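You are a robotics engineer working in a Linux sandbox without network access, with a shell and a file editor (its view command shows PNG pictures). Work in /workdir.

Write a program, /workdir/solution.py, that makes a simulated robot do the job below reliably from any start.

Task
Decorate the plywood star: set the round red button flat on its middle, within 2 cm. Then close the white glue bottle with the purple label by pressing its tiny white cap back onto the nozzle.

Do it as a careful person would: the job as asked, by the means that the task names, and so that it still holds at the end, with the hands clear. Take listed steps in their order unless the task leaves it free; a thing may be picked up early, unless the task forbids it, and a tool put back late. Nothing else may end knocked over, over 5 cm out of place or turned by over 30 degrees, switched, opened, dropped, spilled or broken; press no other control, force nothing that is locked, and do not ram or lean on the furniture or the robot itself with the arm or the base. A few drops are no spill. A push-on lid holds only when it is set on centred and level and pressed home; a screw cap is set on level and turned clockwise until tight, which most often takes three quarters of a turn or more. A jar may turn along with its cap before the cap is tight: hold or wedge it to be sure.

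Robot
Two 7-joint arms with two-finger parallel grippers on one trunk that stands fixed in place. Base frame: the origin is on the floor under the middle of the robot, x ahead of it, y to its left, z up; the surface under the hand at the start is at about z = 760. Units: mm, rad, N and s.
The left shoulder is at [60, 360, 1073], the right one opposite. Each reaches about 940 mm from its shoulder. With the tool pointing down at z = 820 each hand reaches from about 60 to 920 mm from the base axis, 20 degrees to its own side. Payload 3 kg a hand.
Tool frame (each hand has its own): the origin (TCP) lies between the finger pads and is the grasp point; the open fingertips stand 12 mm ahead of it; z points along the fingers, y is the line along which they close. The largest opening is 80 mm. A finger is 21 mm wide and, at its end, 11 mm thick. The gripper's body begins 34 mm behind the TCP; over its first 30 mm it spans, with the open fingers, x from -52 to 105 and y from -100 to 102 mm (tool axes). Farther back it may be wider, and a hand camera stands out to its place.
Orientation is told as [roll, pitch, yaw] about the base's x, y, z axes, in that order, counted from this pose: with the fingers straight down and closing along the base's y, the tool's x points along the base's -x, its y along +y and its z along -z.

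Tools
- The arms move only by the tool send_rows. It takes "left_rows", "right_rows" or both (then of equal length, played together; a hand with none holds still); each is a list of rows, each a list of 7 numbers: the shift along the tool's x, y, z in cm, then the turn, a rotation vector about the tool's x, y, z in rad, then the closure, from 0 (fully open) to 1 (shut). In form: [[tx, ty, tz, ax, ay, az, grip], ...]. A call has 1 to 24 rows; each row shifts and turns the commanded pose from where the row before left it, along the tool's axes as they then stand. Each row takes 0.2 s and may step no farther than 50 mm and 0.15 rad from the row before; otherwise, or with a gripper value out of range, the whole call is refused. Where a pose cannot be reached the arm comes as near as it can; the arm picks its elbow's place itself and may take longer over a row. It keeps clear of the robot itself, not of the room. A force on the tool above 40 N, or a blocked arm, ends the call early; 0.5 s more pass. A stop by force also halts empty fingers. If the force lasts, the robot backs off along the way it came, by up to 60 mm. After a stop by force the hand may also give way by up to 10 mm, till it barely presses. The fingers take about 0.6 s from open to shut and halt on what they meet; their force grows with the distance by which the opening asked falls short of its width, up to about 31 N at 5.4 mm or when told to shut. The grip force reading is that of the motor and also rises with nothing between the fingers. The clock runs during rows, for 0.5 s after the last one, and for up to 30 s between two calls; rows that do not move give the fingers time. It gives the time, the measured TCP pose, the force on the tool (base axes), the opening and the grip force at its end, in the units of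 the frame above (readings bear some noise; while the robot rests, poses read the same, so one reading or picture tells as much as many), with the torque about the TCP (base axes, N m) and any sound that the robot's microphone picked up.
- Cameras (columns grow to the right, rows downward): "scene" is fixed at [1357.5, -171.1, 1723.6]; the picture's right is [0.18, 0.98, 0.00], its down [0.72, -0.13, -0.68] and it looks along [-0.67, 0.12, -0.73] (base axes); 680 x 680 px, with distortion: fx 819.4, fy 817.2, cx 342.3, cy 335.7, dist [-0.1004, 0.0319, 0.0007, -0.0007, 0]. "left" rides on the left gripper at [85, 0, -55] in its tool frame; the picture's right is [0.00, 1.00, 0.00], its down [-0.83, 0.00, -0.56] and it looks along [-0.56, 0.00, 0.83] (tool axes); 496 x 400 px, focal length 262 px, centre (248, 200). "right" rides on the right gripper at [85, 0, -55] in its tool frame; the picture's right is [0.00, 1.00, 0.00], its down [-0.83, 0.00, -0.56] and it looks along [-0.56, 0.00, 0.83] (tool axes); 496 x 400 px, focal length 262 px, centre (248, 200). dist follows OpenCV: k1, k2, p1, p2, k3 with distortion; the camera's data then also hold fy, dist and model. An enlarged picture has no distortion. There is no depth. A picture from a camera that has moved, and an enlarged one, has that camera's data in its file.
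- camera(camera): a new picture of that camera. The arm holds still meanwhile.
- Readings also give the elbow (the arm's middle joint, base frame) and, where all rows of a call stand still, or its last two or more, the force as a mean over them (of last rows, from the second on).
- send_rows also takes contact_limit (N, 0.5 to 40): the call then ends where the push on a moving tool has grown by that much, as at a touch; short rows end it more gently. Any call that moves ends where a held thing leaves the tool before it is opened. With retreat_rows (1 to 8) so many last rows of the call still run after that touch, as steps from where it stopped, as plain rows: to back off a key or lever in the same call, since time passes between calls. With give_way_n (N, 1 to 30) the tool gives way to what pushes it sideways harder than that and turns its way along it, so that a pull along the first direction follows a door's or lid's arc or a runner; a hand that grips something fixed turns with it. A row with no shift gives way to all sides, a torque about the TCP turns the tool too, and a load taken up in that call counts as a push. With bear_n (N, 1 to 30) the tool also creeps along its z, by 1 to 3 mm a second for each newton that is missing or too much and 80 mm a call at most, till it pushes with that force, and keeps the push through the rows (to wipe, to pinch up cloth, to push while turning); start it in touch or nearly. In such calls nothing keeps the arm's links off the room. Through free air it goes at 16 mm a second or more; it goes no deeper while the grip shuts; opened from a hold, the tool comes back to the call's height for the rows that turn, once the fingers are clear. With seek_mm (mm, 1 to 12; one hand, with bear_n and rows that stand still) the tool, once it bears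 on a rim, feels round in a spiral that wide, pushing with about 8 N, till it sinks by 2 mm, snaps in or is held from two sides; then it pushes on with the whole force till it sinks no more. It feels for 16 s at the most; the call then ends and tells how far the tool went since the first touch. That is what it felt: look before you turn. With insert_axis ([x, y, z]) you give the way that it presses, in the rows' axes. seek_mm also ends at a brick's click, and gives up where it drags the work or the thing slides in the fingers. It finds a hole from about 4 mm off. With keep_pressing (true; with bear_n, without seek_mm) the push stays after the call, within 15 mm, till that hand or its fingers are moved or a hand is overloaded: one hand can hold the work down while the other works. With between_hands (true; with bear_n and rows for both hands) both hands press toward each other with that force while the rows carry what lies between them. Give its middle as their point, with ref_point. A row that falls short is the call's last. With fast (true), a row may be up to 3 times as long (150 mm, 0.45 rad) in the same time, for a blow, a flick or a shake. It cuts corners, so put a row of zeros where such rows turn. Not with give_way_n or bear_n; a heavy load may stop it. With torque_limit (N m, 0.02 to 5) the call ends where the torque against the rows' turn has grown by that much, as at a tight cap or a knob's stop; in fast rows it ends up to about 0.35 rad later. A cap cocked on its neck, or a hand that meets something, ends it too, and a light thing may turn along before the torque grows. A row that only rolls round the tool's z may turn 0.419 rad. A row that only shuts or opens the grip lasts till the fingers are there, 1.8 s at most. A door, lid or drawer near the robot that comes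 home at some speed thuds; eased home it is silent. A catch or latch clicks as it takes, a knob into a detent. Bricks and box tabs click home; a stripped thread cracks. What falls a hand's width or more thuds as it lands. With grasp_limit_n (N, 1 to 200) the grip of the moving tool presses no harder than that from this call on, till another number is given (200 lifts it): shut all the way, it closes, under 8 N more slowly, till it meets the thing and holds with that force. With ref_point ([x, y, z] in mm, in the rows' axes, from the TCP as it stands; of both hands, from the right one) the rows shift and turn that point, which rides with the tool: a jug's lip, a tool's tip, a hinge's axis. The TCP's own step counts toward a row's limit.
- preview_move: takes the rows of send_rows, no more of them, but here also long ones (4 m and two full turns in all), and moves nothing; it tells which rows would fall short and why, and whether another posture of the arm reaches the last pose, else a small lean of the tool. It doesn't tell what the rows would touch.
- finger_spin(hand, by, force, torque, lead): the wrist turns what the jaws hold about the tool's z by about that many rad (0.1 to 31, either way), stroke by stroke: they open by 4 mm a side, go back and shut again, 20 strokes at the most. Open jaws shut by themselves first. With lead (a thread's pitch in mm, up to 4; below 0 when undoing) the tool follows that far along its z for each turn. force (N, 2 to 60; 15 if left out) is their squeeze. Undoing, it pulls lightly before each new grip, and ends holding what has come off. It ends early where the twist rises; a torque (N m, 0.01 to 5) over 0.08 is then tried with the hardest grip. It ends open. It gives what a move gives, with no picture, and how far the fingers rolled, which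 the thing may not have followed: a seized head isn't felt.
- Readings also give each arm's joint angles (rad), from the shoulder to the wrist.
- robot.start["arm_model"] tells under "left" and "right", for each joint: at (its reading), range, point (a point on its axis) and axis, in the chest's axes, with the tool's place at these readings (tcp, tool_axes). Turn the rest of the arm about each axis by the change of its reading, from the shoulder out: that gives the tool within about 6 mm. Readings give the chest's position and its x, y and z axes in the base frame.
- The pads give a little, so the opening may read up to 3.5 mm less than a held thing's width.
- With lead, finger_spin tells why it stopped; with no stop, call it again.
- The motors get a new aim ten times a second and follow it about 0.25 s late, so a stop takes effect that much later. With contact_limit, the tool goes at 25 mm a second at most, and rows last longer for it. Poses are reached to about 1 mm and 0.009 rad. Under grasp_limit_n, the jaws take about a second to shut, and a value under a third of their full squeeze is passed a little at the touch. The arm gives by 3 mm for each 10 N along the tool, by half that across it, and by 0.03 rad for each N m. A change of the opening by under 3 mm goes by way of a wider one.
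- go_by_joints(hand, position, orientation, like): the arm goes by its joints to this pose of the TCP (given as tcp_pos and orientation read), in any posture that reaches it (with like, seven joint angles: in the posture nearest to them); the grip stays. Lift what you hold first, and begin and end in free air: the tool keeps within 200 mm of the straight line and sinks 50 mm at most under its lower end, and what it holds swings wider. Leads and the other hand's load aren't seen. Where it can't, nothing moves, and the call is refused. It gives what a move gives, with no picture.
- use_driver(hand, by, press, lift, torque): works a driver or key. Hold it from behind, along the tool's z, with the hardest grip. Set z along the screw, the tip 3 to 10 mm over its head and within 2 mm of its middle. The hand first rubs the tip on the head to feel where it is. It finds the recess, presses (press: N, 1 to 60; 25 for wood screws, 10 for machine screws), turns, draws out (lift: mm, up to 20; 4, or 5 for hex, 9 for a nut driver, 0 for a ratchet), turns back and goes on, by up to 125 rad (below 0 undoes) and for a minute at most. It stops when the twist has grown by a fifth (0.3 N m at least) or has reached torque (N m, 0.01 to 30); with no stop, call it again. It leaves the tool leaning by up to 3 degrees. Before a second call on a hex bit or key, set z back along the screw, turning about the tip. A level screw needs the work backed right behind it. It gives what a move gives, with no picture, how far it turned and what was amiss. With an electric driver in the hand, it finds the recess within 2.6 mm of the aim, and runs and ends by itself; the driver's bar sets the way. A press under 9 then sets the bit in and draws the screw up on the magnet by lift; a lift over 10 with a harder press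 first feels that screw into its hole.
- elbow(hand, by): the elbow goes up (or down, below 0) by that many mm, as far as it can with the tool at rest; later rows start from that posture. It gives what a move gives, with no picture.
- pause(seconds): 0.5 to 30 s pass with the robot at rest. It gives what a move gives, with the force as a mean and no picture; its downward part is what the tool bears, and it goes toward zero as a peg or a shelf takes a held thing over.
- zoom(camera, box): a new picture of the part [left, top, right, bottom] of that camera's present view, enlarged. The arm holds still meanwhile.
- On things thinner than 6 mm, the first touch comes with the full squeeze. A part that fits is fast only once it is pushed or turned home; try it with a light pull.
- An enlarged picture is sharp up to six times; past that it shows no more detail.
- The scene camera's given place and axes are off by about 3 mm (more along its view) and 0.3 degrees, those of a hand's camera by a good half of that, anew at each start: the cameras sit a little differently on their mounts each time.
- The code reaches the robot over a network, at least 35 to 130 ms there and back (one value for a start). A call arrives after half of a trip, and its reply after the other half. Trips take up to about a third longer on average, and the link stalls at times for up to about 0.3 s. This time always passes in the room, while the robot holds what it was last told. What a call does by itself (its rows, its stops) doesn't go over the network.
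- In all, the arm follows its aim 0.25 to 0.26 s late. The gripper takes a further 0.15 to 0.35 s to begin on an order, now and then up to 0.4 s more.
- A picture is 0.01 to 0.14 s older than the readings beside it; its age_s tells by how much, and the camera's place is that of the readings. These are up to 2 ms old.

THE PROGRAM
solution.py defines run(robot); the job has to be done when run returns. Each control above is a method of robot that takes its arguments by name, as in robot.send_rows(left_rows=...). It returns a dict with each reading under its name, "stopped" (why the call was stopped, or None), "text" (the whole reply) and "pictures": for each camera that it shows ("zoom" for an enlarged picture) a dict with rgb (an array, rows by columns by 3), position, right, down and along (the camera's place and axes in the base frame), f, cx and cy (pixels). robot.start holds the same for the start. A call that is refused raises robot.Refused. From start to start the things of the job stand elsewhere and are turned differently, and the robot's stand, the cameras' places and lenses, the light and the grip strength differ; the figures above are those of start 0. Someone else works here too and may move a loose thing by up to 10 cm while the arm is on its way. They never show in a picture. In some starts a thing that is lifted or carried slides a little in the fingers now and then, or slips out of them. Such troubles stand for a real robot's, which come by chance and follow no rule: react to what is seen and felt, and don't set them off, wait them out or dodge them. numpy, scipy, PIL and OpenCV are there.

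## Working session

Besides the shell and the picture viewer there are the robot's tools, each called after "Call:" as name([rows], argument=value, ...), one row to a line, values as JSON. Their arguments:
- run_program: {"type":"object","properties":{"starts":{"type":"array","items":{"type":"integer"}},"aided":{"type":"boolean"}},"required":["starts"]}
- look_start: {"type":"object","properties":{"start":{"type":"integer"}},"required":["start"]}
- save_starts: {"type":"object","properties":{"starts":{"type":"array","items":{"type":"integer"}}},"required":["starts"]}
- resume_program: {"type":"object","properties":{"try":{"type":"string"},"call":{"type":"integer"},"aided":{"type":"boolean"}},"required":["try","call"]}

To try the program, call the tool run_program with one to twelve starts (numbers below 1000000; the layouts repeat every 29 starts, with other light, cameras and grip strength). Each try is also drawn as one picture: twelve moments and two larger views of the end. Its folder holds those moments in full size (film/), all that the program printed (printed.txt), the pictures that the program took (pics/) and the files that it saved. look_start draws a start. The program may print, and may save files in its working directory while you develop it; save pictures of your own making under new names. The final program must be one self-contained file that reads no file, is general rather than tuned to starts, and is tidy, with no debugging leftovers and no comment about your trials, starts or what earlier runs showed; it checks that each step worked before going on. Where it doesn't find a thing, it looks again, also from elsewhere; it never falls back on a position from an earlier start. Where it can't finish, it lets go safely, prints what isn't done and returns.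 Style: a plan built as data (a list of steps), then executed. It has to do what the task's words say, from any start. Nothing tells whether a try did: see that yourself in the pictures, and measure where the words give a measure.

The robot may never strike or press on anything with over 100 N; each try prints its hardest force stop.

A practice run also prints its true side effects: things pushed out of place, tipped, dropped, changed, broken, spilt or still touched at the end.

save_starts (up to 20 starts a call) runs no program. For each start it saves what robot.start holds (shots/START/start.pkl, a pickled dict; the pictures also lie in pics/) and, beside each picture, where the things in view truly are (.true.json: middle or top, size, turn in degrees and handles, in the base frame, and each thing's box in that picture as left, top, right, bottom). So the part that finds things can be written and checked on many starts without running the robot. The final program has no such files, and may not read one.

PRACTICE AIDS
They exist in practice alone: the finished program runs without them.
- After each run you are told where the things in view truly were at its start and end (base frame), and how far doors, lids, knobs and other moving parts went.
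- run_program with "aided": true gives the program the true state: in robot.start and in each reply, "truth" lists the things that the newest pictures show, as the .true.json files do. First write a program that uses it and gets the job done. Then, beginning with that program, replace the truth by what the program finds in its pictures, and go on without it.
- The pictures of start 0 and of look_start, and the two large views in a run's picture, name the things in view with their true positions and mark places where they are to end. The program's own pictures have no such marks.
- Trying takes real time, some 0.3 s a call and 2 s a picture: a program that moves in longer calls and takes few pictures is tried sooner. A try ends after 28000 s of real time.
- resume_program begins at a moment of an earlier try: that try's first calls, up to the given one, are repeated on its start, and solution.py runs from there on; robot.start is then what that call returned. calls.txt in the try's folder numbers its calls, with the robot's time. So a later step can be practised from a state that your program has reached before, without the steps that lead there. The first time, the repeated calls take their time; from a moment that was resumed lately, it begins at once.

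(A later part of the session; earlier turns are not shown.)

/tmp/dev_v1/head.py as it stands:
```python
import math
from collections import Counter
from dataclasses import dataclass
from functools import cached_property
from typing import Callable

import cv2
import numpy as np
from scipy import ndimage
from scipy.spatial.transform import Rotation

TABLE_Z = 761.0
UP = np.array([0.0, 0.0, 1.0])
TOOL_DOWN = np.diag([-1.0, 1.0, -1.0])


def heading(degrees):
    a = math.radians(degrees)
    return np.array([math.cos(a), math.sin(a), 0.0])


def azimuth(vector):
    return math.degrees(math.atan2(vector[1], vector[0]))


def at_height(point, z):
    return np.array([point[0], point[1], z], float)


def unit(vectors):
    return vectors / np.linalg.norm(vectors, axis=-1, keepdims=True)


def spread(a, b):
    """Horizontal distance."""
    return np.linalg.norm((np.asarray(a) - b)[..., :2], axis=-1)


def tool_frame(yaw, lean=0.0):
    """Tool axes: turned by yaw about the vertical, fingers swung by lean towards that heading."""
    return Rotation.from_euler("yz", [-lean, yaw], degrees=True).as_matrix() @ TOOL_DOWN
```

Call:
run_program(starts=[4,16,19,21,22,23], aided=true)

```text
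start 4: the program ran to its end; ended at 390 s after 272 calls; force stops 0; side effects: none; picture: runs/019_start4/film.png
truly, at the start (base frame, mm): button middle [653.0, -143.0, 762.0], turned -36.0 degrees; plywood star middle [679.0, -33.0, 763.0], turned 90.0 degrees; glue bottle middle [719.0, 129.0, 823.0], turned 60.0 degrees; elf right lower leg middle [561.0, 254.0, 763.0], turned to 0.0 degrees (shut 0.0, open 45.0); cutting mat middle [550.0, 250.0, 761.0], turned -90.0 degrees; elf right thigh middle [616.0, 279.0, 763.0], turned to 0.0 degrees (shut 0.0, open 40.0); elf left thigh middle [595.0, 351.0, 763.0], turned to -0.0 degrees (shut 0.0, open -40.0); elf left lower leg middle [530.0, 349.0, 763.0], turned to -0.0 degrees (shut 0.0, open -45.0); elf right forearm middle [698.0, 242.0, 763.0], turned to 0.0 degrees (shut 0.0, open 80.0); white card middle [559.0, 106.0, 762.0]; pick-up tool middle [562.0, 91.0, 768.0], turned -20.0 degrees; stud pot lid middle [572.0, -189.0, 764.0], turned -90.0 degrees; elf right upper arm middle [731.0, 287.0, 763.0], turned to 0.0 degrees (shut 0.0, open 60.0); postal scale tare button middle [751.0, -255.0, 779.0], slid to -0.0 (shut 0.0, open 2.0); gift tag middle [675.0, -285.0, 761.0], turned -94.0 degrees; gift tag middle [570.0, -285.0, 761.0], turned -84.0 degrees
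truly, at the end (base frame, mm): button middle [680.0, -34.0, 767.0], turned -7.0 degrees; plywood star middle [679.0, -33.0, 763.0], turned 90.0 degrees; glue bottle middle [715.0, 128.0, 823.0], turned 63.0 degrees; embossing folder middle [584.0, -430.0, 822.0], turned to -0.0 degrees (shut 0.0, open 100.0); press bed middle [595.0, -430.0, 816.0], slid to 0.0 (shut 0.0, open 172.0); elf left lower leg middle [530.0, 349.0, 763.0], turned to -0.0 degrees (shut 0.0, open -45.0); press crank middle [680.0, -453.0, 848.0], turned to 0.0 degrees (shut 0.0, open 1080.0); elf left thigh middle [595.0, 351.0, 763.0], turned to -0.0 degrees (shut 0.0, open -40.0); gift tag middle [570.0, -285.0, 761.0], turned -84.0 degrees; pencil middle [295.0, -430.0, 764.0], turned -82.0 degrees; cutting mat middle [550.0, 250.0, 761.0], turned -90.0 degrees; elf right lower leg middle [561.0, 254.0, 763.0], turned to 0.0 degrees (shut 0.0, open 45.0); eraser middle [360.0, -540.0, 766.0], turned -20.0 degrees; embossing press middle [680.0, -430.0, 818.0], turned -90.0 degrees; elf right thigh middle [616.0, 279.0, 763.0], turned to 0.0 degrees (shut 0.0, open 40.0); elf left forearm middle [654.0, 436.0, 763.0], turned to -0.0 degrees (shut 0.0, open -80.0)
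truly, parts that move: elf right lower leg turns from 0 (shut) to 45 (open) degrees: 0 at the start, 0 to 0 on the way, 0 at the end; elf right thigh turns from 0 (shut) to 40 (open) degrees: 0 at the start, 0 to 0 on the way, 0 at the end; elf left thigh turns from 0 (shut) to -40 (open) degrees: -0 at the start, -0 to -0 on the way, -0 at the end; elf left lower leg turns from 0 (shut) to -45 (open) degrees: -0 at the start, -0 to -0 on the way, -0 at the end; elf right forearm turns from 0 (shut) to 80 (open) degrees: 0 at the start, 0 to 0 on the way, 0 at the end; elf right upper arm turns from 0 (shut) to 60 (open) degrees: 0 at the start, 0 to 0 on the way, 0 at the end; postal scale tare button slides from 0 (shut) to 2 (open) mm: -0 at the start, -0 to -0 on the way, -0 at the end; elf left forearm turns from 0 (shut) to -80 (open) degrees: -0 at the start, -0 to -0 on the way, -0 at the end
Could not set the button on the star: stopped in row 1 (right hand): the held thing left the tool; the commanded pose is now the measured one.
Could not set the button on the star: stopped in row 2 (right hand): the held thing left the tool; the commanded pose is now the measured one.
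Could not bring the cap over the nozzle: stopped in row 17 (left hand): the held thing left the tool; the commanded pose is now the measured one.
Could not find the cap: the arm fell short.
Could not find the cap: the arm fell short.
Could not find the cap: the arm fell short.
Could not find the cap: the arm fell short.
Giving up on the step: find the cap.
The button lies on the star.
Not done: the glue bottle is not closed.

start 16: the program ran to its end; ended at 499 s after 330 calls; force stops 0; side effects: none; picture: runs/019_start16/film.png
truly, at the start (base frame, mm): button middle [647.0, -221.0, 762.0], turned 144.0 degrees; plywood star middle [757.0, -83.0, 763.0], turned -32.0 degrees; glue bottle middle [719.0, 79.0, 823.0], turned 60.0 degrees; elf left thigh middle [595.0, 301.0, 763.0], turned to -0.0 degrees (shut 0.0, open -40.0); elf right thigh middle [616.0, 229.0, 763.0], turned to 0.0 degrees (shut 0.0, open 40.0); elf left lower leg middle [530.0, 299.0, 763.0], turned to -0.0 degrees (shut 0.0, open -45.0); elf right lower leg middle [561.0, 204.0, 763.0], turned to 0.0 degrees (shut 0.0, open 45.0); cutting mat middle [550.0, 200.0, 761.0], turned -90.0 degrees; elf left forearm middle [654.0, 386.0, 763.0], turned to -0.0 degrees (shut 0.0, open -80.0); elf left upper arm middle [704.0, 359.0, 763.0], turned to 0.0 degrees (shut 0.0, open -60.0); elf right forearm middle [698.0, 192.0, 763.0], turned to 0.0 degrees (shut 0.0, open 80.0); elf right upper arm middle [731.0, 237.0, 763.0], turned to 0.0 degrees (shut 0.0, open 60.0); paper elf middle [752.0, 308.0, 764.0], turned -90.0 degrees; stud pot middle [522.0, -184.0, 769.0], turned -90.0 degrees; stud pot lid middle [572.0, -239.0, 764.0], turned -90.0 degrees; gift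 tag middle [570.0, -335.0, 761.0], turned -84.0 degrees
truly, at the end (base frame, mm): button middle [755.0, -84.0, 767.0], turned 146.0 degrees; plywood star middle [757.0, -83.0, 763.0], turned -32.0 degrees; glue bottle middle [716.0, 79.0, 823.0], turned 62.0 degrees; embossing folder middle [584.0, -480.0, 822.0], turned to -0.0 degrees (shut 0.0, open 100.0); press bed middle [595.0, -480.0, 816.0], slid to 0.0 (shut 0.0, open 172.0); elf left lower leg middle [530.0, 299.0, 763.0], turned to -0.0 degrees (shut 0.0, open -45.0); ball stylus middle [426.0, 508.0, 767.0], turned -128.0 degrees; gift tag middle [570.0, -335.0, 761.0], turned -84.0 degrees; press crank middle [680.0, -504.0, 848.0], turned to 0.0 degrees (shut 0.0, open 1080.0); elf left thigh middle [595.0, 301.0, 763.0], turned to -0.0 degrees (shut 0.0, open -40.0); pencil middle [295.0, -480.0, 764.0], turned -82.0 degrees; stud pot lid middle [572.0, -239.0, 764.0], turned -90.0 degrees; elf left forearm middle [654.0, 386.0, 763.0], turned to -0.0 degrees (shut 0.0, open -80.0); stud pot middle [522.0, -184.0, 769.0], turned -90.0 degrees; elf right lower leg middle [561.0, 204.0, 763.0], turned to 0.0 degrees (shut 0.0, open 45.0); cutting mat middle [550.0, 200.0, 761.0], turned -90.0 degrees
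truly, parts that move: elf left thigh turns from 0 (shut) to -40 (open) degrees: -0 at the start, -0 to -0 on the way, -0 at the end; elf right thigh turns from 0 (shut) to 40 (open) degrees: 0 at the start, 0 to 0 on the way, 0 at the end; elf left lower leg turns from 0 (shut) to -45 (open) degrees: -0 at the start, -0 to -0 on the way, -0 at the end; elf right lower leg turns from 0 (shut) to 45 (open) degrees: 0 at the start, 0 to 0 on the way, 0 at the end; elf left forearm turns from 0 (shut) to -80 (open) degrees: -0 at the start, -0 to -0 on the way, -0 at the end; elf left upper arm turns from 0 (shut) to -60 (open) degrees: 0 at the start, 0 to 0 on the way, 0 at the end; elf right forearm turns from 0 (shut) to 80 (open) degrees: 0 at the start, 0 to 0 on the way, 0 at the end; elf right upper arm turns from 0 (shut) to 60 (open) degrees: 0 at the start, 0 to 0 on the way, 0 at the end
Could not pick up the button: the fingers missed the button.
Could not set the button on the star: stopped in row 8 (right hand): the held thing left the tool; the commanded pose is now the measured one.
Could not bring the cap over the nozzle: stopped in row 8 (left hand): the held thing left the tool; the commanded pose is now the measured one.
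Could not bring the cap over the nozzle: stopped in row 3 (left hand): the held thing left the tool; the commanded pose is now the measured one.
Could not find the cap: the arm fell short.
Could not find the cap: the arm fell short.
Could not find the cap: the arm fell short.
Could not find the cap: the arm fell short.
Giving up on the step: find the cap.
The button lies on the star.
Not done: the glue bottle is not closed.

start 19: the program ran to its end; ended at 244 s after 150 calls; force stops 0; side effects: none; picture: runs/019_start19/film.png
truly, at the start (base frame, mm): button middle [661.0, -131.0, 762.0], turned -25.0 degrees; plywood star middle [738.0, 28.0, 763.0], turned 96.0 degrees; glue bottle middle [719.0, 179.0, 823.0], turned 60.0 degrees; cutting mat middle [550.0, 300.0, 761.0], turned -90.0 degrees; elf right lower leg middle [561.0, 304.0, 763.0], turned to 0.0 degrees (shut 0.0, open 45.0); elf left lower leg middle [530.0, 399.0, 763.0], turned to -0.0 degrees (shut 0.0, open -45.0); white card middle [559.0, 156.0, 762.0]; pick-up tool middle [562.0, 140.0, 768.0], turned -20.0 degrees; elf right thigh middle [616.0, 329.0, 763.0], turned to 0.0 degrees (shut 0.0, open 40.0); postal scale tare button middle [751.0, -205.0, 779.0], slid to -0.0 (shut 0.0, open 2.0); stud pot lid middle [572.0, -139.0, 764.0], turned -90.0 degrees; elf left thigh middle [595.0, 401.0, 763.0], turned to -0.0 degrees (shut 0.0, open -40.0); gift tag middle [675.0, -235.0, 761.0], turned -94.0 degrees; pick-up tool cap middle [544.0, 90.0, 768.0], turned -20.0 degrees; press crank middle [680.0, -404.0, 848.0], turned to 0.0 degrees (shut 0.0, open 1080.0); gift tag middle [570.0, -235.0, 761.0], turned -84.0 degrees
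truly, at the end (base frame, mm): button middle [742.0, 27.0, 767.0], turned -106.0 degrees; plywood star middle [738.0, 28.0, 763.0], turned 96.0 degrees; glue bottle middle [717.0, 179.0, 823.0], turned 60.0 degrees; embossing folder middle [584.0, -380.0, 822.0], turned to -0.0 degrees (shut 0.0, open 100.0); press bed middle [595.0, -380.0, 816.0], slid to 0.0 (shut 0.0, open 172.0); elf left lower leg middle [530.0, 399.0, 763.0], turned to -0.0 degrees (shut 0.0, open -45.0); press crank middle [680.0, -404.0, 848.0], turned to 0.0 degrees (shut 0.0, open 1080.0); cutting mat middle [550.0, 300.0, 761.0], turned -90.0 degrees; eraser middle [360.0, -490.0, 766.0], turned -20.0 degrees; elf right lower leg middle [561.0, 304.0, 763.0], turned to 0.0 degrees (shut 0.0, open 45.0); elf left thigh middle [595.0, 401.0, 763.0], turned to -0.0 degrees (shut 0.0, open -40.0); pencil middle [295.0, -380.0, 764.0], turned -82.0 degrees; elf right thigh middle [616.0, 329.0, 763.0], turned to 0.0 degrees (shut 0.0, open 40.0); embossing press middle [680.0, -380.0, 818.0], turned -90.0 degrees; gift tag middle [570.0, -235.0, 761.0], turned -84.0 degrees; elf left forearm middle [654.0, 486.0, 763.0], turned to -0.0 degrees (shut 0.0, open -80.0)
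truly, parts that move: elf right lower leg turns from 0 (shut) to 45 (open) degrees: 0 at the start, 0 to 0 on the way, 0 at the end; elf left lower leg turns from 0 (shut) to -45 (open) degrees: -0 at the start, -0 to -0 on the way, -0 at the end; elf right thigh turns from 0 (shut) to 40 (open) degrees: 0 at the start, 0 to 0 on the way, 0 at the end; postal scale tare button slides from 0 (shut) to 2 (open) mm: -0 at the start, -0 to -0 on the way, -0 at the end; elf left thigh turns from 0 (shut) to -40 (open) degrees: -0 at the start, -0 to -0 on the way, -0 at the end; press crank turns from 0 (shut) to 1080 (open) degrees: 0 at the start, 0 to 0 on the way, 0 at the end; embossing folder turns from 0 (shut) to 100 (open) degrees: -0 at the start, -0 to -0 on the way, -0 at the end; press bed slides from 0 (shut) to 172 (open) mm: 0 at the start, 0 to 0 on the way, 0 at the end
The button lies on the star.
The glue bottle is closed.

start 21: the program ran to its end; ended at 1111 s after 701 calls; force stops 0; side effects: none; picture: runs/019_start21/film.png
truly, at the start (base frame, mm): button middle [679.0, -130.0, 762.0], turned -137.0 degrees; plywood star middle [749.0, 20.0, 763.0], turned -32.0 degrees; glue bottle middle [719.0, 129.0, 823.0], turned 60.0 degrees; elf right lower leg middle [561.0, 254.0, 763.0], turned to 0.0 degrees (shut 0.0, open 45.0); cutting mat middle [550.0, 250.0, 761.0], turned -90.0 degrees; elf left lower leg middle [530.0, 349.0, 763.0], turned to -0.0 degrees (shut 0.0, open -45.0); elf right thigh middle [616.0, 279.0, 763.0], turned to 0.0 degrees (shut 0.0, open 40.0); elf left thigh middle [595.0, 351.0, 763.0], turned to -0.0 degrees (shut 0.0, open -40.0); white card middle [559.0, 106.0, 762.0];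 pick-up tool middle [562.0, 90.0, 768.0], turned -20.0 degrees; elf right forearm middle [698.0, 242.0, 763.0], turned to 0.0 degrees (shut 0.0, open 80.0); stud pot lid middle [572.0, -189.0, 764.0], turned -90.0 degrees; stud pot middle [522.0, -134.0, 769.0], turned -90.0 degrees; pick-up tool cap middle [544.0, 40.0, 768.0], turned -20.0 degrees; gift tag middle [570.0, -285.0, 761.0], turned -84.0 degrees; elf right upper arm middle [731.0, 287.0, 763.0], turned to 0.0 degrees (shut 0.0, open 60.0)
truly, at the end (base frame, mm): button middle [746.0, 19.0, 767.0], turned 151.0 degrees; plywood star middle [750.0, 21.0, 763.0], turned -32.0 degrees; glue bottle middle [717.0, 134.0, 823.0], turned 61.0 degrees; embossing folder middle [584.0, -430.0, 822.0], turned to -0.0 degrees (shut 0.0, open 100.0); press bed middle [595.0, -430.0, 816.0], slid to 0.0 (shut 0.0, open 172.0); elf left lower leg middle [530.0, 349.0, 763.0], turned to -0.0 degrees (shut 0.0, open -45.0); press crank middle [680.0, -454.0, 848.0], turned to 0.0 degrees (shut 0.0, open 1080.0); elf left thigh middle [595.0, 351.0, 763.0], turned to -0.0 degrees (shut 0.0, open -40.0); gift tag middle [570.0, -285.0, 761.0], turned -84.0 degrees; pencil middle [295.0, -430.0, 764.0], turned -82.0 degrees; cutting mat middle [550.0, 250.0, 761.0], turned -90.0 degrees; elf right lower leg middle [561.0, 254.0, 763.0], turned to 0.0 degrees (shut 0.0, open 45.0); ball stylus middle [426.0, 558.0, 767.0], turned -128.0 degrees; eraser middle [360.0, -540.0, 766.0], turned -20.0 degrees; elf right thigh middle [616.0, 279.0, 763.0], turned to 0.0 degrees (shut 0.0, open 40.0); embossing press middle [680.0, -430.0, 818.0], turned -90.0 degrees
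truly, parts that move: elf right lower leg turns from 0 (shut) to 45 (open) degrees: 0 at the start, 0 to 0 on the way, 0 at the end; elf left lower leg turns from 0 (shut) to -45 (open) degrees: -0 at the start, -0 to -0 on the way, -0 at the end; elf right thigh turns from 0 (shut) to 40 (open) degrees: 0 at the start, 0 to 0 on the way, 0 at the end; elf left thigh turns from 0 (shut) to -40 (open) degrees: -0 at the start, -0 to -0 on the way, -0 at the end; elf right forearm turns from 0 (shut) to 80 (open) degrees: 0 at the start, 0 to 0 on the way, 0 at the end; elf right upper arm turns from 0 (shut) to 60 (open) degrees: 0 at the start, 0 to 0 on the way, 0 at the end; elf left forearm turns from 0 (shut) to -80 (open) degrees: -0 at the start, -0 to -0 on the way, -0 at the end; embossing folder turns from 0 (shut) to 100 (open) degrees: -0 at the start, -0 to -0 on the way, -0 at the end
Could not set the button on the star: stopped in row 6 (right hand): the held thing left the tool; the commanded pose is now the measured one.
Could not bring the cap over the nozzle: stopped in row 8 (left hand): the held thing left the tool; the commanded pose is now the measured one.
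Could not pick up the cap: the cap has to be laid down and taken again.
Could not lay down a badly held cap: stopped in row 6 (left hand): the held thing left the tool; the commanded pose is now the measured one.
Could not find the cap: the arm fell short.
Could not find the cap: the arm fell short.
Could not pick up the cap: the cap does not lie as it did.
Could not pick up the cap: the cap does not lie as it did.
Could not pick up the cap: the cap does not lie as it did.
Could not pick up the cap: the cap does not lie as it did.
Could not find the cap: the cap is nowhere to be seen.
Could not pick up the cap: the cap does not lie as it did.
Could not pick up the cap: the cap does not lie as it did.
Could not pick up the cap: the cap does not lie as it did.
Could not find the cap: the arm fell short.
Giving up on the step: find the cap.
The button lies on the star.
Not done: the glue bottle is not closed.

start 22: the program ran to its end; ended at 262 s after 165 calls; force stops 0; side effects: none; picture: runs/019_start22/film.png
truly, at the start (base frame, mm): button middle [480.0, -187.0, 762.0], turned 95.0 degrees; plywood star middle [731.0, 32.0, 763.0], turned -102.0 degrees; glue bottle middle [719.0, 129.0, 823.0], turned 60.0 degrees; elf left lower leg middle [530.0, 349.0, 763.0], turned to -0.0 degrees (shut 0.0, open -45.0); cutting mat middle [550.0, 250.0, 761.0], turned -90.0 degrees; elf right lower leg middle [561.0, 254.0, 763.0], turned to 0.0 degrees (shut 0.0, open 45.0); stud pot middle [522.0, -134.0, 769.0], turned -90.0 degrees; elf left thigh middle [595.0, 351.0, 763.0], turned to -0.0 degrees (shut 0.0, open -40.0); elf right thigh middle [616.0, 279.0, 763.0], turned to 0.0 degrees (shut 0.0, open 40.0); stud pot lid middle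 [572.0, -189.0, 764.0], turned -90.0 degrees; gift tag middle [570.0, -285.0, 761.0], turned -84.0 degrees; tweezers leaf middle [558.0, -23.0, 767.0], turned to -0.0 degrees (shut 0.0, open 5.0); tweezers middle [558.0, -14.0, 767.0], turned -35.0 degrees; white card middle [559.0, 106.0, 762.0]; pick-up tool middle [562.0, 90.0, 768.0], turned -20.0 degrees; elf right forearm middle [698.0, 242.0, 763.0], turned to 0.0 degrees (shut 0.0, open 80.0)
truly, at the end (base frame, mm): button middle [726.0, 33.0, 767.0], turned 146.0 degrees; plywood star middle [731.0, 32.0, 763.0], turned -102.0 degrees; glue bottle middle [722.0, 127.0, 823.0], turned 60.0 degrees; embossing folder middle [584.0, -430.0, 822.0], turned to -0.0 degrees (shut 0.0, open 100.0); press bed middle [595.0, -430.0, 816.0], slid to 0.0 (shut 0.0, open 172.0); elf left lower leg middle [530.0, 349.0, 763.0], turned to -0.0 degrees (shut 0.0, open -45.0); press crank middle [680.0, -454.0, 848.0], turned to 0.0 degrees (shut 0.0, open 1080.0); elf left thigh middle [595.0, 351.0, 763.0], turned to -0.0 degrees (shut 0.0, open -40.0); gift tag middle [570.0, -285.0, 761.0], turned -84.0 degrees; pencil middle [295.0, -430.0, 764.0], turned -82.0 degrees; cutting mat middle [550.0, 250.0, 761.0], turned -90.0 degrees; elf right lower leg middle [561.0, 254.0, 763.0], turned to 0.0 degrees (shut 0.0, open 45.0); eraser middle [360.0, -540.0, 766.0], turned -20.0 degrees; elf right thigh middle [616.0, 279.0, 763.0], turned to 0.0 degrees (shut 0.0, open 40.0); embossing press middle [680.0, -430.0, 818.0], turned -90.0 degrees; elf left forearm middle [654.0, 436.0, 763.0], turned to -0.0 degrees (shut 0.0, open -80.0)
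truly, parts that move: elf left lower leg turns from 0 (shut) to -45 (open) degrees: -0 at the start, -0 to -0 on the way, -0 at the end; elf right lower leg turns from 0 (shut) to 45 (open) degrees: 0 at the start, 0 to 0 on the way, 0 at the end; elf left thigh turns from 0 (shut) to -40 (open) degrees: -0 at the start, -0 to -0 on the way, -0 at the end; elf right thigh turns from 0 (shut) to 40 (open) degrees: 0 at the start, 0 to 0 on the way, 0 at the end; tweezers leaf turns from 0 (shut) to 5 (open) degrees: -0 at the start, -0 to -0 on the way, -0 at the end; elf right forearm turns from 0 (shut) to 80 (open) degrees: 0 at the start, 0 to 0 on the way, 0 at the end; embossing folder turns from 0 (shut) to 100 (open) degrees: -0 at the start, -0 to -0 on the way, -0 at the end; dial turns from 0 (shut) to 355 (open) degrees: 0 at the start, 0 to 0 on the way, 0 at the end
Could not pick up the button: the button is not where it was.
The button lies on the star.
The glue bottle is closed.

start 23: the program ran to its end; ended at 279 s after 184 calls; force stops 0; side effects: none; picture: runs/019_start23/film.png
truly, at the start (base frame, mm): button middle [694.0, -140.0, 762.0], turned -49.0 degrees; plywood star middle [734.0, -42.0, 763.0], turned -97.0 degrees; glue bottle middle [719.0, 129.0, 823.0], turned 60.0 degrees; elf right lower leg middle [561.0, 254.0, 763.0], turned to 0.0 degrees (shut 0.0, open 45.0); elf right thigh middle [616.0, 279.0, 763.0], turned to 0.0 degrees (shut 0.0, open 40.0); cutting mat middle [550.0, 250.0, 761.0], turned -90.0 degrees; elf right forearm middle [698.0, 242.0, 763.0], turned to 0.0 degrees (shut 0.0, open 80.0); elf left thigh middle [595.0, 351.0, 763.0], turned to -0.0 degrees (shut 0.0,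 open -40.0); elf left lower leg middle [530.0, 349.0, 763.0], turned to -0.0 degrees (shut 0.0, open -45.0); elf right upper arm middle [731.0, 287.0, 763.0], turned to 0.0 degrees (shut 0.0, open 60.0); white card middle [559.0, 106.0, 762.0]; pick-up tool middle [562.0, 90.0, 768.0], turned -20.0 degrees; glue cap middle [742.0, 136.0, 766.0], turned -70.0 degrees; elf left upper arm middle [704.0, 409.0, 763.0], turned to 0.0 degrees (shut 0.0, open -60.0); elf left forearm middle [654.0, 436.0, 763.0], turned to -0.0 degrees (shut 0.0, open -80.0); paper elf middle [752.0, 358.0, 764.0], turned -90.0 degrees
truly, at the end (base frame, mm): button middle [729.0, -41.0, 767.0], turned -49.0 degrees; plywood star middle [734.0, -42.0, 763.0], turned -97.0 degrees; glue bottle middle [715.0, 127.0, 823.0], turned 57.0 degrees; embossing folder middle [584.0, -430.0, 822.0], turned to -0.0 degrees (shut 0.0, open 100.0); press bed middle [595.0, -430.0, 816.0], slid to 0.0 (shut 0.0, open 172.0); elf left lower leg middle [530.0, 349.0, 763.0], turned to -0.0 degrees (shut 0.0, open -45.0); press crank middle [680.0, -454.0, 848.0], turned to 0.0 degrees (shut 0.0, open 1080.0); elf left thigh middle [595.0, 351.0, 763.0], turned to -0.0 degrees (shut 0.0, open -40.0); pencil middle [295.0, -430.0, 764.0], turned -82.0 degrees; gift tag middle [570.0, -285.0, 761.0], turned -84.0 degrees; cutting mat middle [550.0, 250.0, 761.0], turned -90.0 degrees; elf right lower leg middle [561.0, 254.0, 763.0], turned to 0.0 degrees (shut 0.0, open 45.0); eraser middle [360.0, -540.0, 766.0], turned -20.0 degrees; ball stylus middle [426.0, 558.0, 767.0], turned -128.0 degrees; elf right thigh middle [616.0, 279.0, 763.0], turned to 0.0 degrees (shut 0.0, open 40.0); embossing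 press middle [680.0, -430.0, 818.0], turned -90.0 degrees
truly, parts that move: elf right lower leg turns from 0 (shut) to 45 (open) degrees: 0 at the start, 0 to 0 on the way, 0 at the end; elf right thigh turns from 0 (shut) to 40 (open) degrees: 0 at the start, 0 to 0 on the way, 0 at the end; elf right forearm turns from 0 (shut) to 80 (open) degrees: 0 at the start, 0 to 0 on the way, 0 at the end; elf left thigh turns from 0 (shut) to -40 (open) degrees: -0 at the start, -0 to -0 on the way, -0 at the end; elf left lower leg turns from 0 (shut) to -45 (open) degrees: -0 at the start, -0 to -0 on the way, -0 at the end; elf right upper arm turns from 0 (shut) to 60 (open) degrees: 0 at the start, 0 to 0 on the way, 0 at the end; elf left upper arm turns from 0 (shut) to -60 (open) degrees: 0 at the start, 0 to 0 on the way, 0 at the end; elf left forearm turns from 0 (shut) to -80 (open) degrees: -0 at the start, -0 to -0 on the way, -0 at the end
Could not bring the cap over the nozzle: stopped in row 8 (left hand): the held thing left the tool; the commanded pose is now the measured one.
The button lies on the star.
The glue bottle is closed.
```

```bash
cd /workdir; ls; ls dev runs; wc -l dev/*.py; cat dev/head.py dev/motion.py
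```

```text
dev
pics
runs
shots
solution.py
start0
dev:
bare.py
base.py
bottle_exp.py
build.sh
capdata.py
data.py
debug.py
evalbottle.py
evalcap.py
evalnozzle.py
find.py
gather.py
gather2.py
head.py
job.py
kin.py
lib.py
motion.py
motion_old.py
nopush.py
p.sh
prof.py
sheet.py
stress.py
view.py

runs:
003_start0
004_start0
005_start0
006_start0
007_start0
008_start1
008_start2
008_start3
009_start1
010_start4
010_start5
011_start0
011_start10
011_start18
011_start25
011_start27
011_start6
011_start8
011_start9
012_start4
012_start9
013_start11
013_start12
013_start13
013_start14
014_start4
015_start15
015_start16
015_start17
015_start7
016_start16
016_start4
017_start16
017_start4
018_start19
018_start20
019_start16
019_start19
019_start21
019_start22
019_start23
019_start4
    8 dev/bare.py
   68 dev/base.py
   30 dev/bottle_exp.py
   16 dev/capdata.py
   16 dev/data.py
   66 dev/debug.py
   26 dev/evalbottle.py
   24 dev/evalcap.py
   12 dev/evalnozzle.py
  194 dev/find.py
   85 dev/gather.py
   59 dev/gather2.py
   46 dev/head.py
  707 dev/job.py
   35 dev/kin.py
   19 dev/lib.py
  203 dev/motion.py
   94 dev/motion_old.py
    8 dev/nopush.py
   19 dev/prof.py
   10 dev/sheet.py
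   28 dev/stress.py
  211 dev/view.py
 1984 total
import math
from collections import Counter
from contextlib import suppress
from dataclasses import dataclass
from functools import cached_property
from typing import Callable

import cv2
import numpy as np
from scipy import ndimage
from scipy.spatial.transform import Rotation

TABLE_Z = 761.0
UP = np.array([0.0, 0.0, 1.0])
TOOL_DOWN = np.diag([-1.0, 1.0, -1.0])


class Setback(Exception):
    """A step has not worked out and the plan has to go back."""


def heading(degrees):
    a = math.radians(degrees)
    return np.array([math.cos(a), math.sin(a), 0.0])


def azimuth(vector):
    return math.degrees(math.atan2(vector[1], vector[0]))


def at_height(point, z):
    return np.array([point[0], point[1], z], float)


def unit(vectors):
    return vectors / np.linalg.norm(vectors, axis=-1, keepdims=True)


def spread(a, b):
    """Horizontal distance."""
    return np.linalg.norm((np.asarray(a) - b)[..., :2], axis=-1)


def tool_frame(yaw, lean=0.0):
    """Tool axes: turned by yaw about the vertical, fingers swung by lean towards that heading."""
    return Rotation.from_euler("yz", [-lean, yaw], degrees=True).as_matrix() @ TOOL_DOWN


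# ---------------------------------------------------------------- arms and cameras

CAMERA_IN_TOOL = np.array([85.0, 0.0, -55.0])
SIGHT_IN_TOOL = np.array([-0.563, 0.0, 0.826])
FINGER_LENGTH, FINGER_WIDTH, FINGER_THICKNESS = 12.0, 21.0, 11.0
HAND_BOXES = np.array([[[-35, -103, -250], [35, 103, -34]],
                       [[-55, -30, -250], [108, 30, -34]],
                       [[-12, -45, -34], [12, 45, FINGER_LENGTH]]], float)
TOUCHED, SLIPPED, FELL_SHORT = "as much as was asked", "left the tool", "the arm fell short"


@dataclass(frozen=True)
class Hold:
    """How a thing is taken: the opening before, the widths that mean it is held, the fingertips' gap to the table."""
    thing: str
    opening: float
    least: float
    most: float
    gap: float = 0.0


def hand_gaps(points, tcp, axes):
    """Distance of each point from the hand; below zero inside it."""
    local = ((points - tcp) @ axes)[..., None, :]
    return np.maximum(HAND_BOXES[:, 0] - local, local - HAND_BOXES[:, 1]).max(axis=-1).min(axis=-1)


def pinch_pose(place, level, yaw, lean):
    """The TCP at which the fingertips touch the level with a small thing at this place between them."""
    axes = tool_frame(yaw, lean)
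    pinch = axes @ [6.5 * np.sign(lean), 0.0, 9.0]
    return at_height(place - pinch, level + FINGER_LENGTH * abs(axes[2, 2]) + FINGER_WIDTH / 2 * abs(axes[2, 0]))


class Camera:
    def __init__(self, robot, name, arm=None):
        self.robot, self.name, self.arm = robot, name, arm
        picture = robot.start["pictures"][name]
        self.white = white_of(picture)
        self.first = View(picture, self.white, arm is not None)
        self.first_pose = (arm.position, arm.axes) if arm else None

    def picture(self):
        return View(self.robot.camera(camera=self.name)["pictures"][self.name], self.white, self.first.on_hand)

    def close_up(self, point, half):
        """An enlarged picture that reaches this many mm to each side of the point."""
        if self.arm:
            point = self.first_pose[0] + self.first_pose[1] @ self.arm.axes.T @ (point - self.arm.position)
        size = self.first.size
        reach = np.clip(half * self.first.pixels_per_mm(point), size[1] / 14, size[1] / 2)
        middle = self.first.pixel(point).clip(reach, size - reach)
        box = [int(v) for v in (*(middle - reach), *(middle + reach))]
        return View(self.robot.zoom(camera=self.name, box=box)["pictures"]["zoom"], self.white, self.first.on_hand)


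class Arm:
    """One arm, moved in straight lines. Its aim is the commanded pose, as far as that can be told."""

    def __init__(self, robot, name, side):
        self.robot, self.name, self.side = robot, name, side
        self.reply, self.heard = robot.start, ""
        self.shoulder = np.array(robot.start["chest position"]) + [60.0, 360.0 * side, 0.0]
        self.rest = np.array([450.0, 380.0 * side, 1060.0])
        self.camera = Camera(robot, name, self)
        self.closure, self.yaw = 0.0, 0.0
        self._adopt_measured_pose()

    @property
    def position(self):
        return np.array(self.reply[self.name + "_tcp_pos"], float)

    @property
    def axes(self):
        return Rotation.from_euler("xyz", self.reply[self.name + "_orientation"]).as_matrix() @ TOOL_DOWN

    @property
    def width(self):
        return self.reply[self.name + "_grip_width"]

    @property
    def load(self):
        return self.reply[self.name + "_ft_force"][2]

    @property
    def holds(self):
        return self.closure == 1.0 and self.width > 4.0

    @property
    def sideways(self):
        return self.lean < -45

    def bearing(self, point):
        return azimuth(point - self.shoulder)

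    def yaws(self, point, start, every):
        """The yaws, so many degrees apart, that the wrist can take over this point."""
        middle = self.bearing(point) - 44 * self.side
        return [yaw for yaw in start + np.arange(-720, 721, every) if abs(yaw - middle) < 156]

    def reaches(self, tcp, yaw, lean, spare=0.0):
        forward = tool_frame(yaw, lean)[:, 2]
        wrist = tcp - 207 * forward - self.shoulder
        along = wrist @ forward
        return math.hypot(along, np.linalg.norm(wrist - along * forward) - 88) < 710 - spare

    def _adopt_measured_pose(self):
        self.aim, self.aim_axes = self.position, self.axes
        self.yaw += (azimuth(np.cross(self.aim_axes[:, 1], UP)) - self.yaw + 180) % 360 - 180
        self.lean = math.degrees(math.atan2(self.aim_axes[:, 2] @ heading(self.yaw), -self.aim_axes[2, 2]))

    def _send(self, rows, **options):
        rows = [[float(value) for value in (*row, self.closure)] for row in rows]
        self.reply = self.robot.send_rows(**{self.name + "_rows": rows}, **options)
        self.heard += self.reply.get("heard") or ""
        return self.reply["stopped"] or ""

    def _follow(self, goal, posture, step, options):
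        """Send the rows of a straight move. Gives the reason if it ends early."""
        start, begin = self.aim, np.array([self.yaw, self.lean])
        way, swing = goal - start, posture - begin
        askew = Rotation.from_matrix(self.aim_axes @ tool_frame(*begin).T).as_rotvec()
        turning = np.linalg.norm(swing) + math.degrees(np.linalg.norm(askew))
        count = math.ceil(max(1, np.linalg.norm(way) / step, turning / 7))
        for first in range(0, count, 24):
            rows, yaw_before = [], self.yaw
            for share in np.arange(first + 1, min(first + 24, count) + 1) / count:
                self.yaw, self.lean = begin + share * swing
                point = start + share * way
                axes = Rotation.from_rotvec((1 - share) * askew).as_matrix() @ tool_frame(self.yaw, self.lean)
                turn = Rotation.from_matrix(self.aim_axes.T @ axes).as_rotvec()
                rows.append([*((point - self.aim) @ self.aim_axes / 10), *turn])
                self.aim, self.aim_axes = point, axes
            stopped = self._send(rows, **options)
            if TOUCHED in stopped:
                self.aim = start + unit(way) * ((self.position - start) @ unit(way))
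                return stopped
            offset, slant = self.position - self.aim, Rotation.from_matrix(self.axes @ self.aim_axes.T).as_rotvec()
            if stopped or np.linalg.norm(offset) > 8 + 0.4 * max(0.0, self.load) or np.linalg.norm(slant) > 0.08:
                self.yaw = (yaw_before + self.yaw) / 2
                self._adopt_measured_pose()
                return stopped or FELL_SHORT
            if np.linalg.norm(way) > 50 and not options:
                self.aim = self.aim + 0.5 * offset
                self.aim_axes = Rotation.from_rotvec(0.3 * slant).as_matrix() @ self.aim_axes
        return ""

    def move(self, goal, yaw=None, lean=None, step=35.0, touch=None):
        """Go in a straight line, so many mm a row. True if a push of `touch` newtons ended the move."""
        posture = np.array([self.yaw if yaw is None else yaw, self.lean if lean is None else lean])
        options, held = {} if touch is None else {"contact_limit": float(touch)}, self.holds
        for _ in range(3):
            stopped = self._follow(np.array(goal, float), posture, step, options)
            if not stopped or TOUCHED in stopped:
                return bool(stopped)
            if stopped != FELL_SHORT and (held or SLIPPED not in stopped):
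                break
        raise Setback(stopped)

    def settle(self, goal):
        """Go to the goal and correct what the readings show to be left over sideways."""
        self.move(self.aim + goal - self.position, step=4)
        for _ in range(4):
            if spread(self.position, goal) < 0.4:
                break
            self.move(self.aim + 0.7 * at_height(goal - self.position, 0))

    def feel_down(self, expected):
        """Lower the hand, ever slower, till it touches. Gives the height of the touch over the expected one."""
        for above, step, touch in ((25, 5.0, 6.0), (5, 2.0, 3.0), (-7, 0.6, 2.5)):
            goal = at_height(self.aim, expected + above)
            if self.aim[2] > goal[2] and self.move(goal, step=step, touch=touch):
                return self.position[2] - expected
        raise Setback("the hand met nothing to rest on")

    def ease_off(self, step):
        """Lift the hand by small steps till it no longer presses down."""
        for _ in range(6):
            self.move(self.aim + (step + 0.15 * max(0.0, self.load - 2.5)) * UP)
            if self.load < 2.5:
                return

    def open(self, width):
        self.closure = 1 - width / 80
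        self._send([np.zeros(6)])

    def grip(self, force):
        self.closure = 1.0
        self._send([np.zeros(6)], grasp_limit_n=float(force))

    def has(self, hold):
        return self.holds and hold.least < self.width < hold.most

    def expect(self, hold):
        if not self.has(hold):
            raise Setback(f"the {hold.thing} is not in the fingers")

    def take_stock(self):
        """Stand still, so that the fingers close on whatever is left in them, and go on from the measured pose."""
        self._send([np.zeros(6)])
        self._adopt_measured_pose()
```

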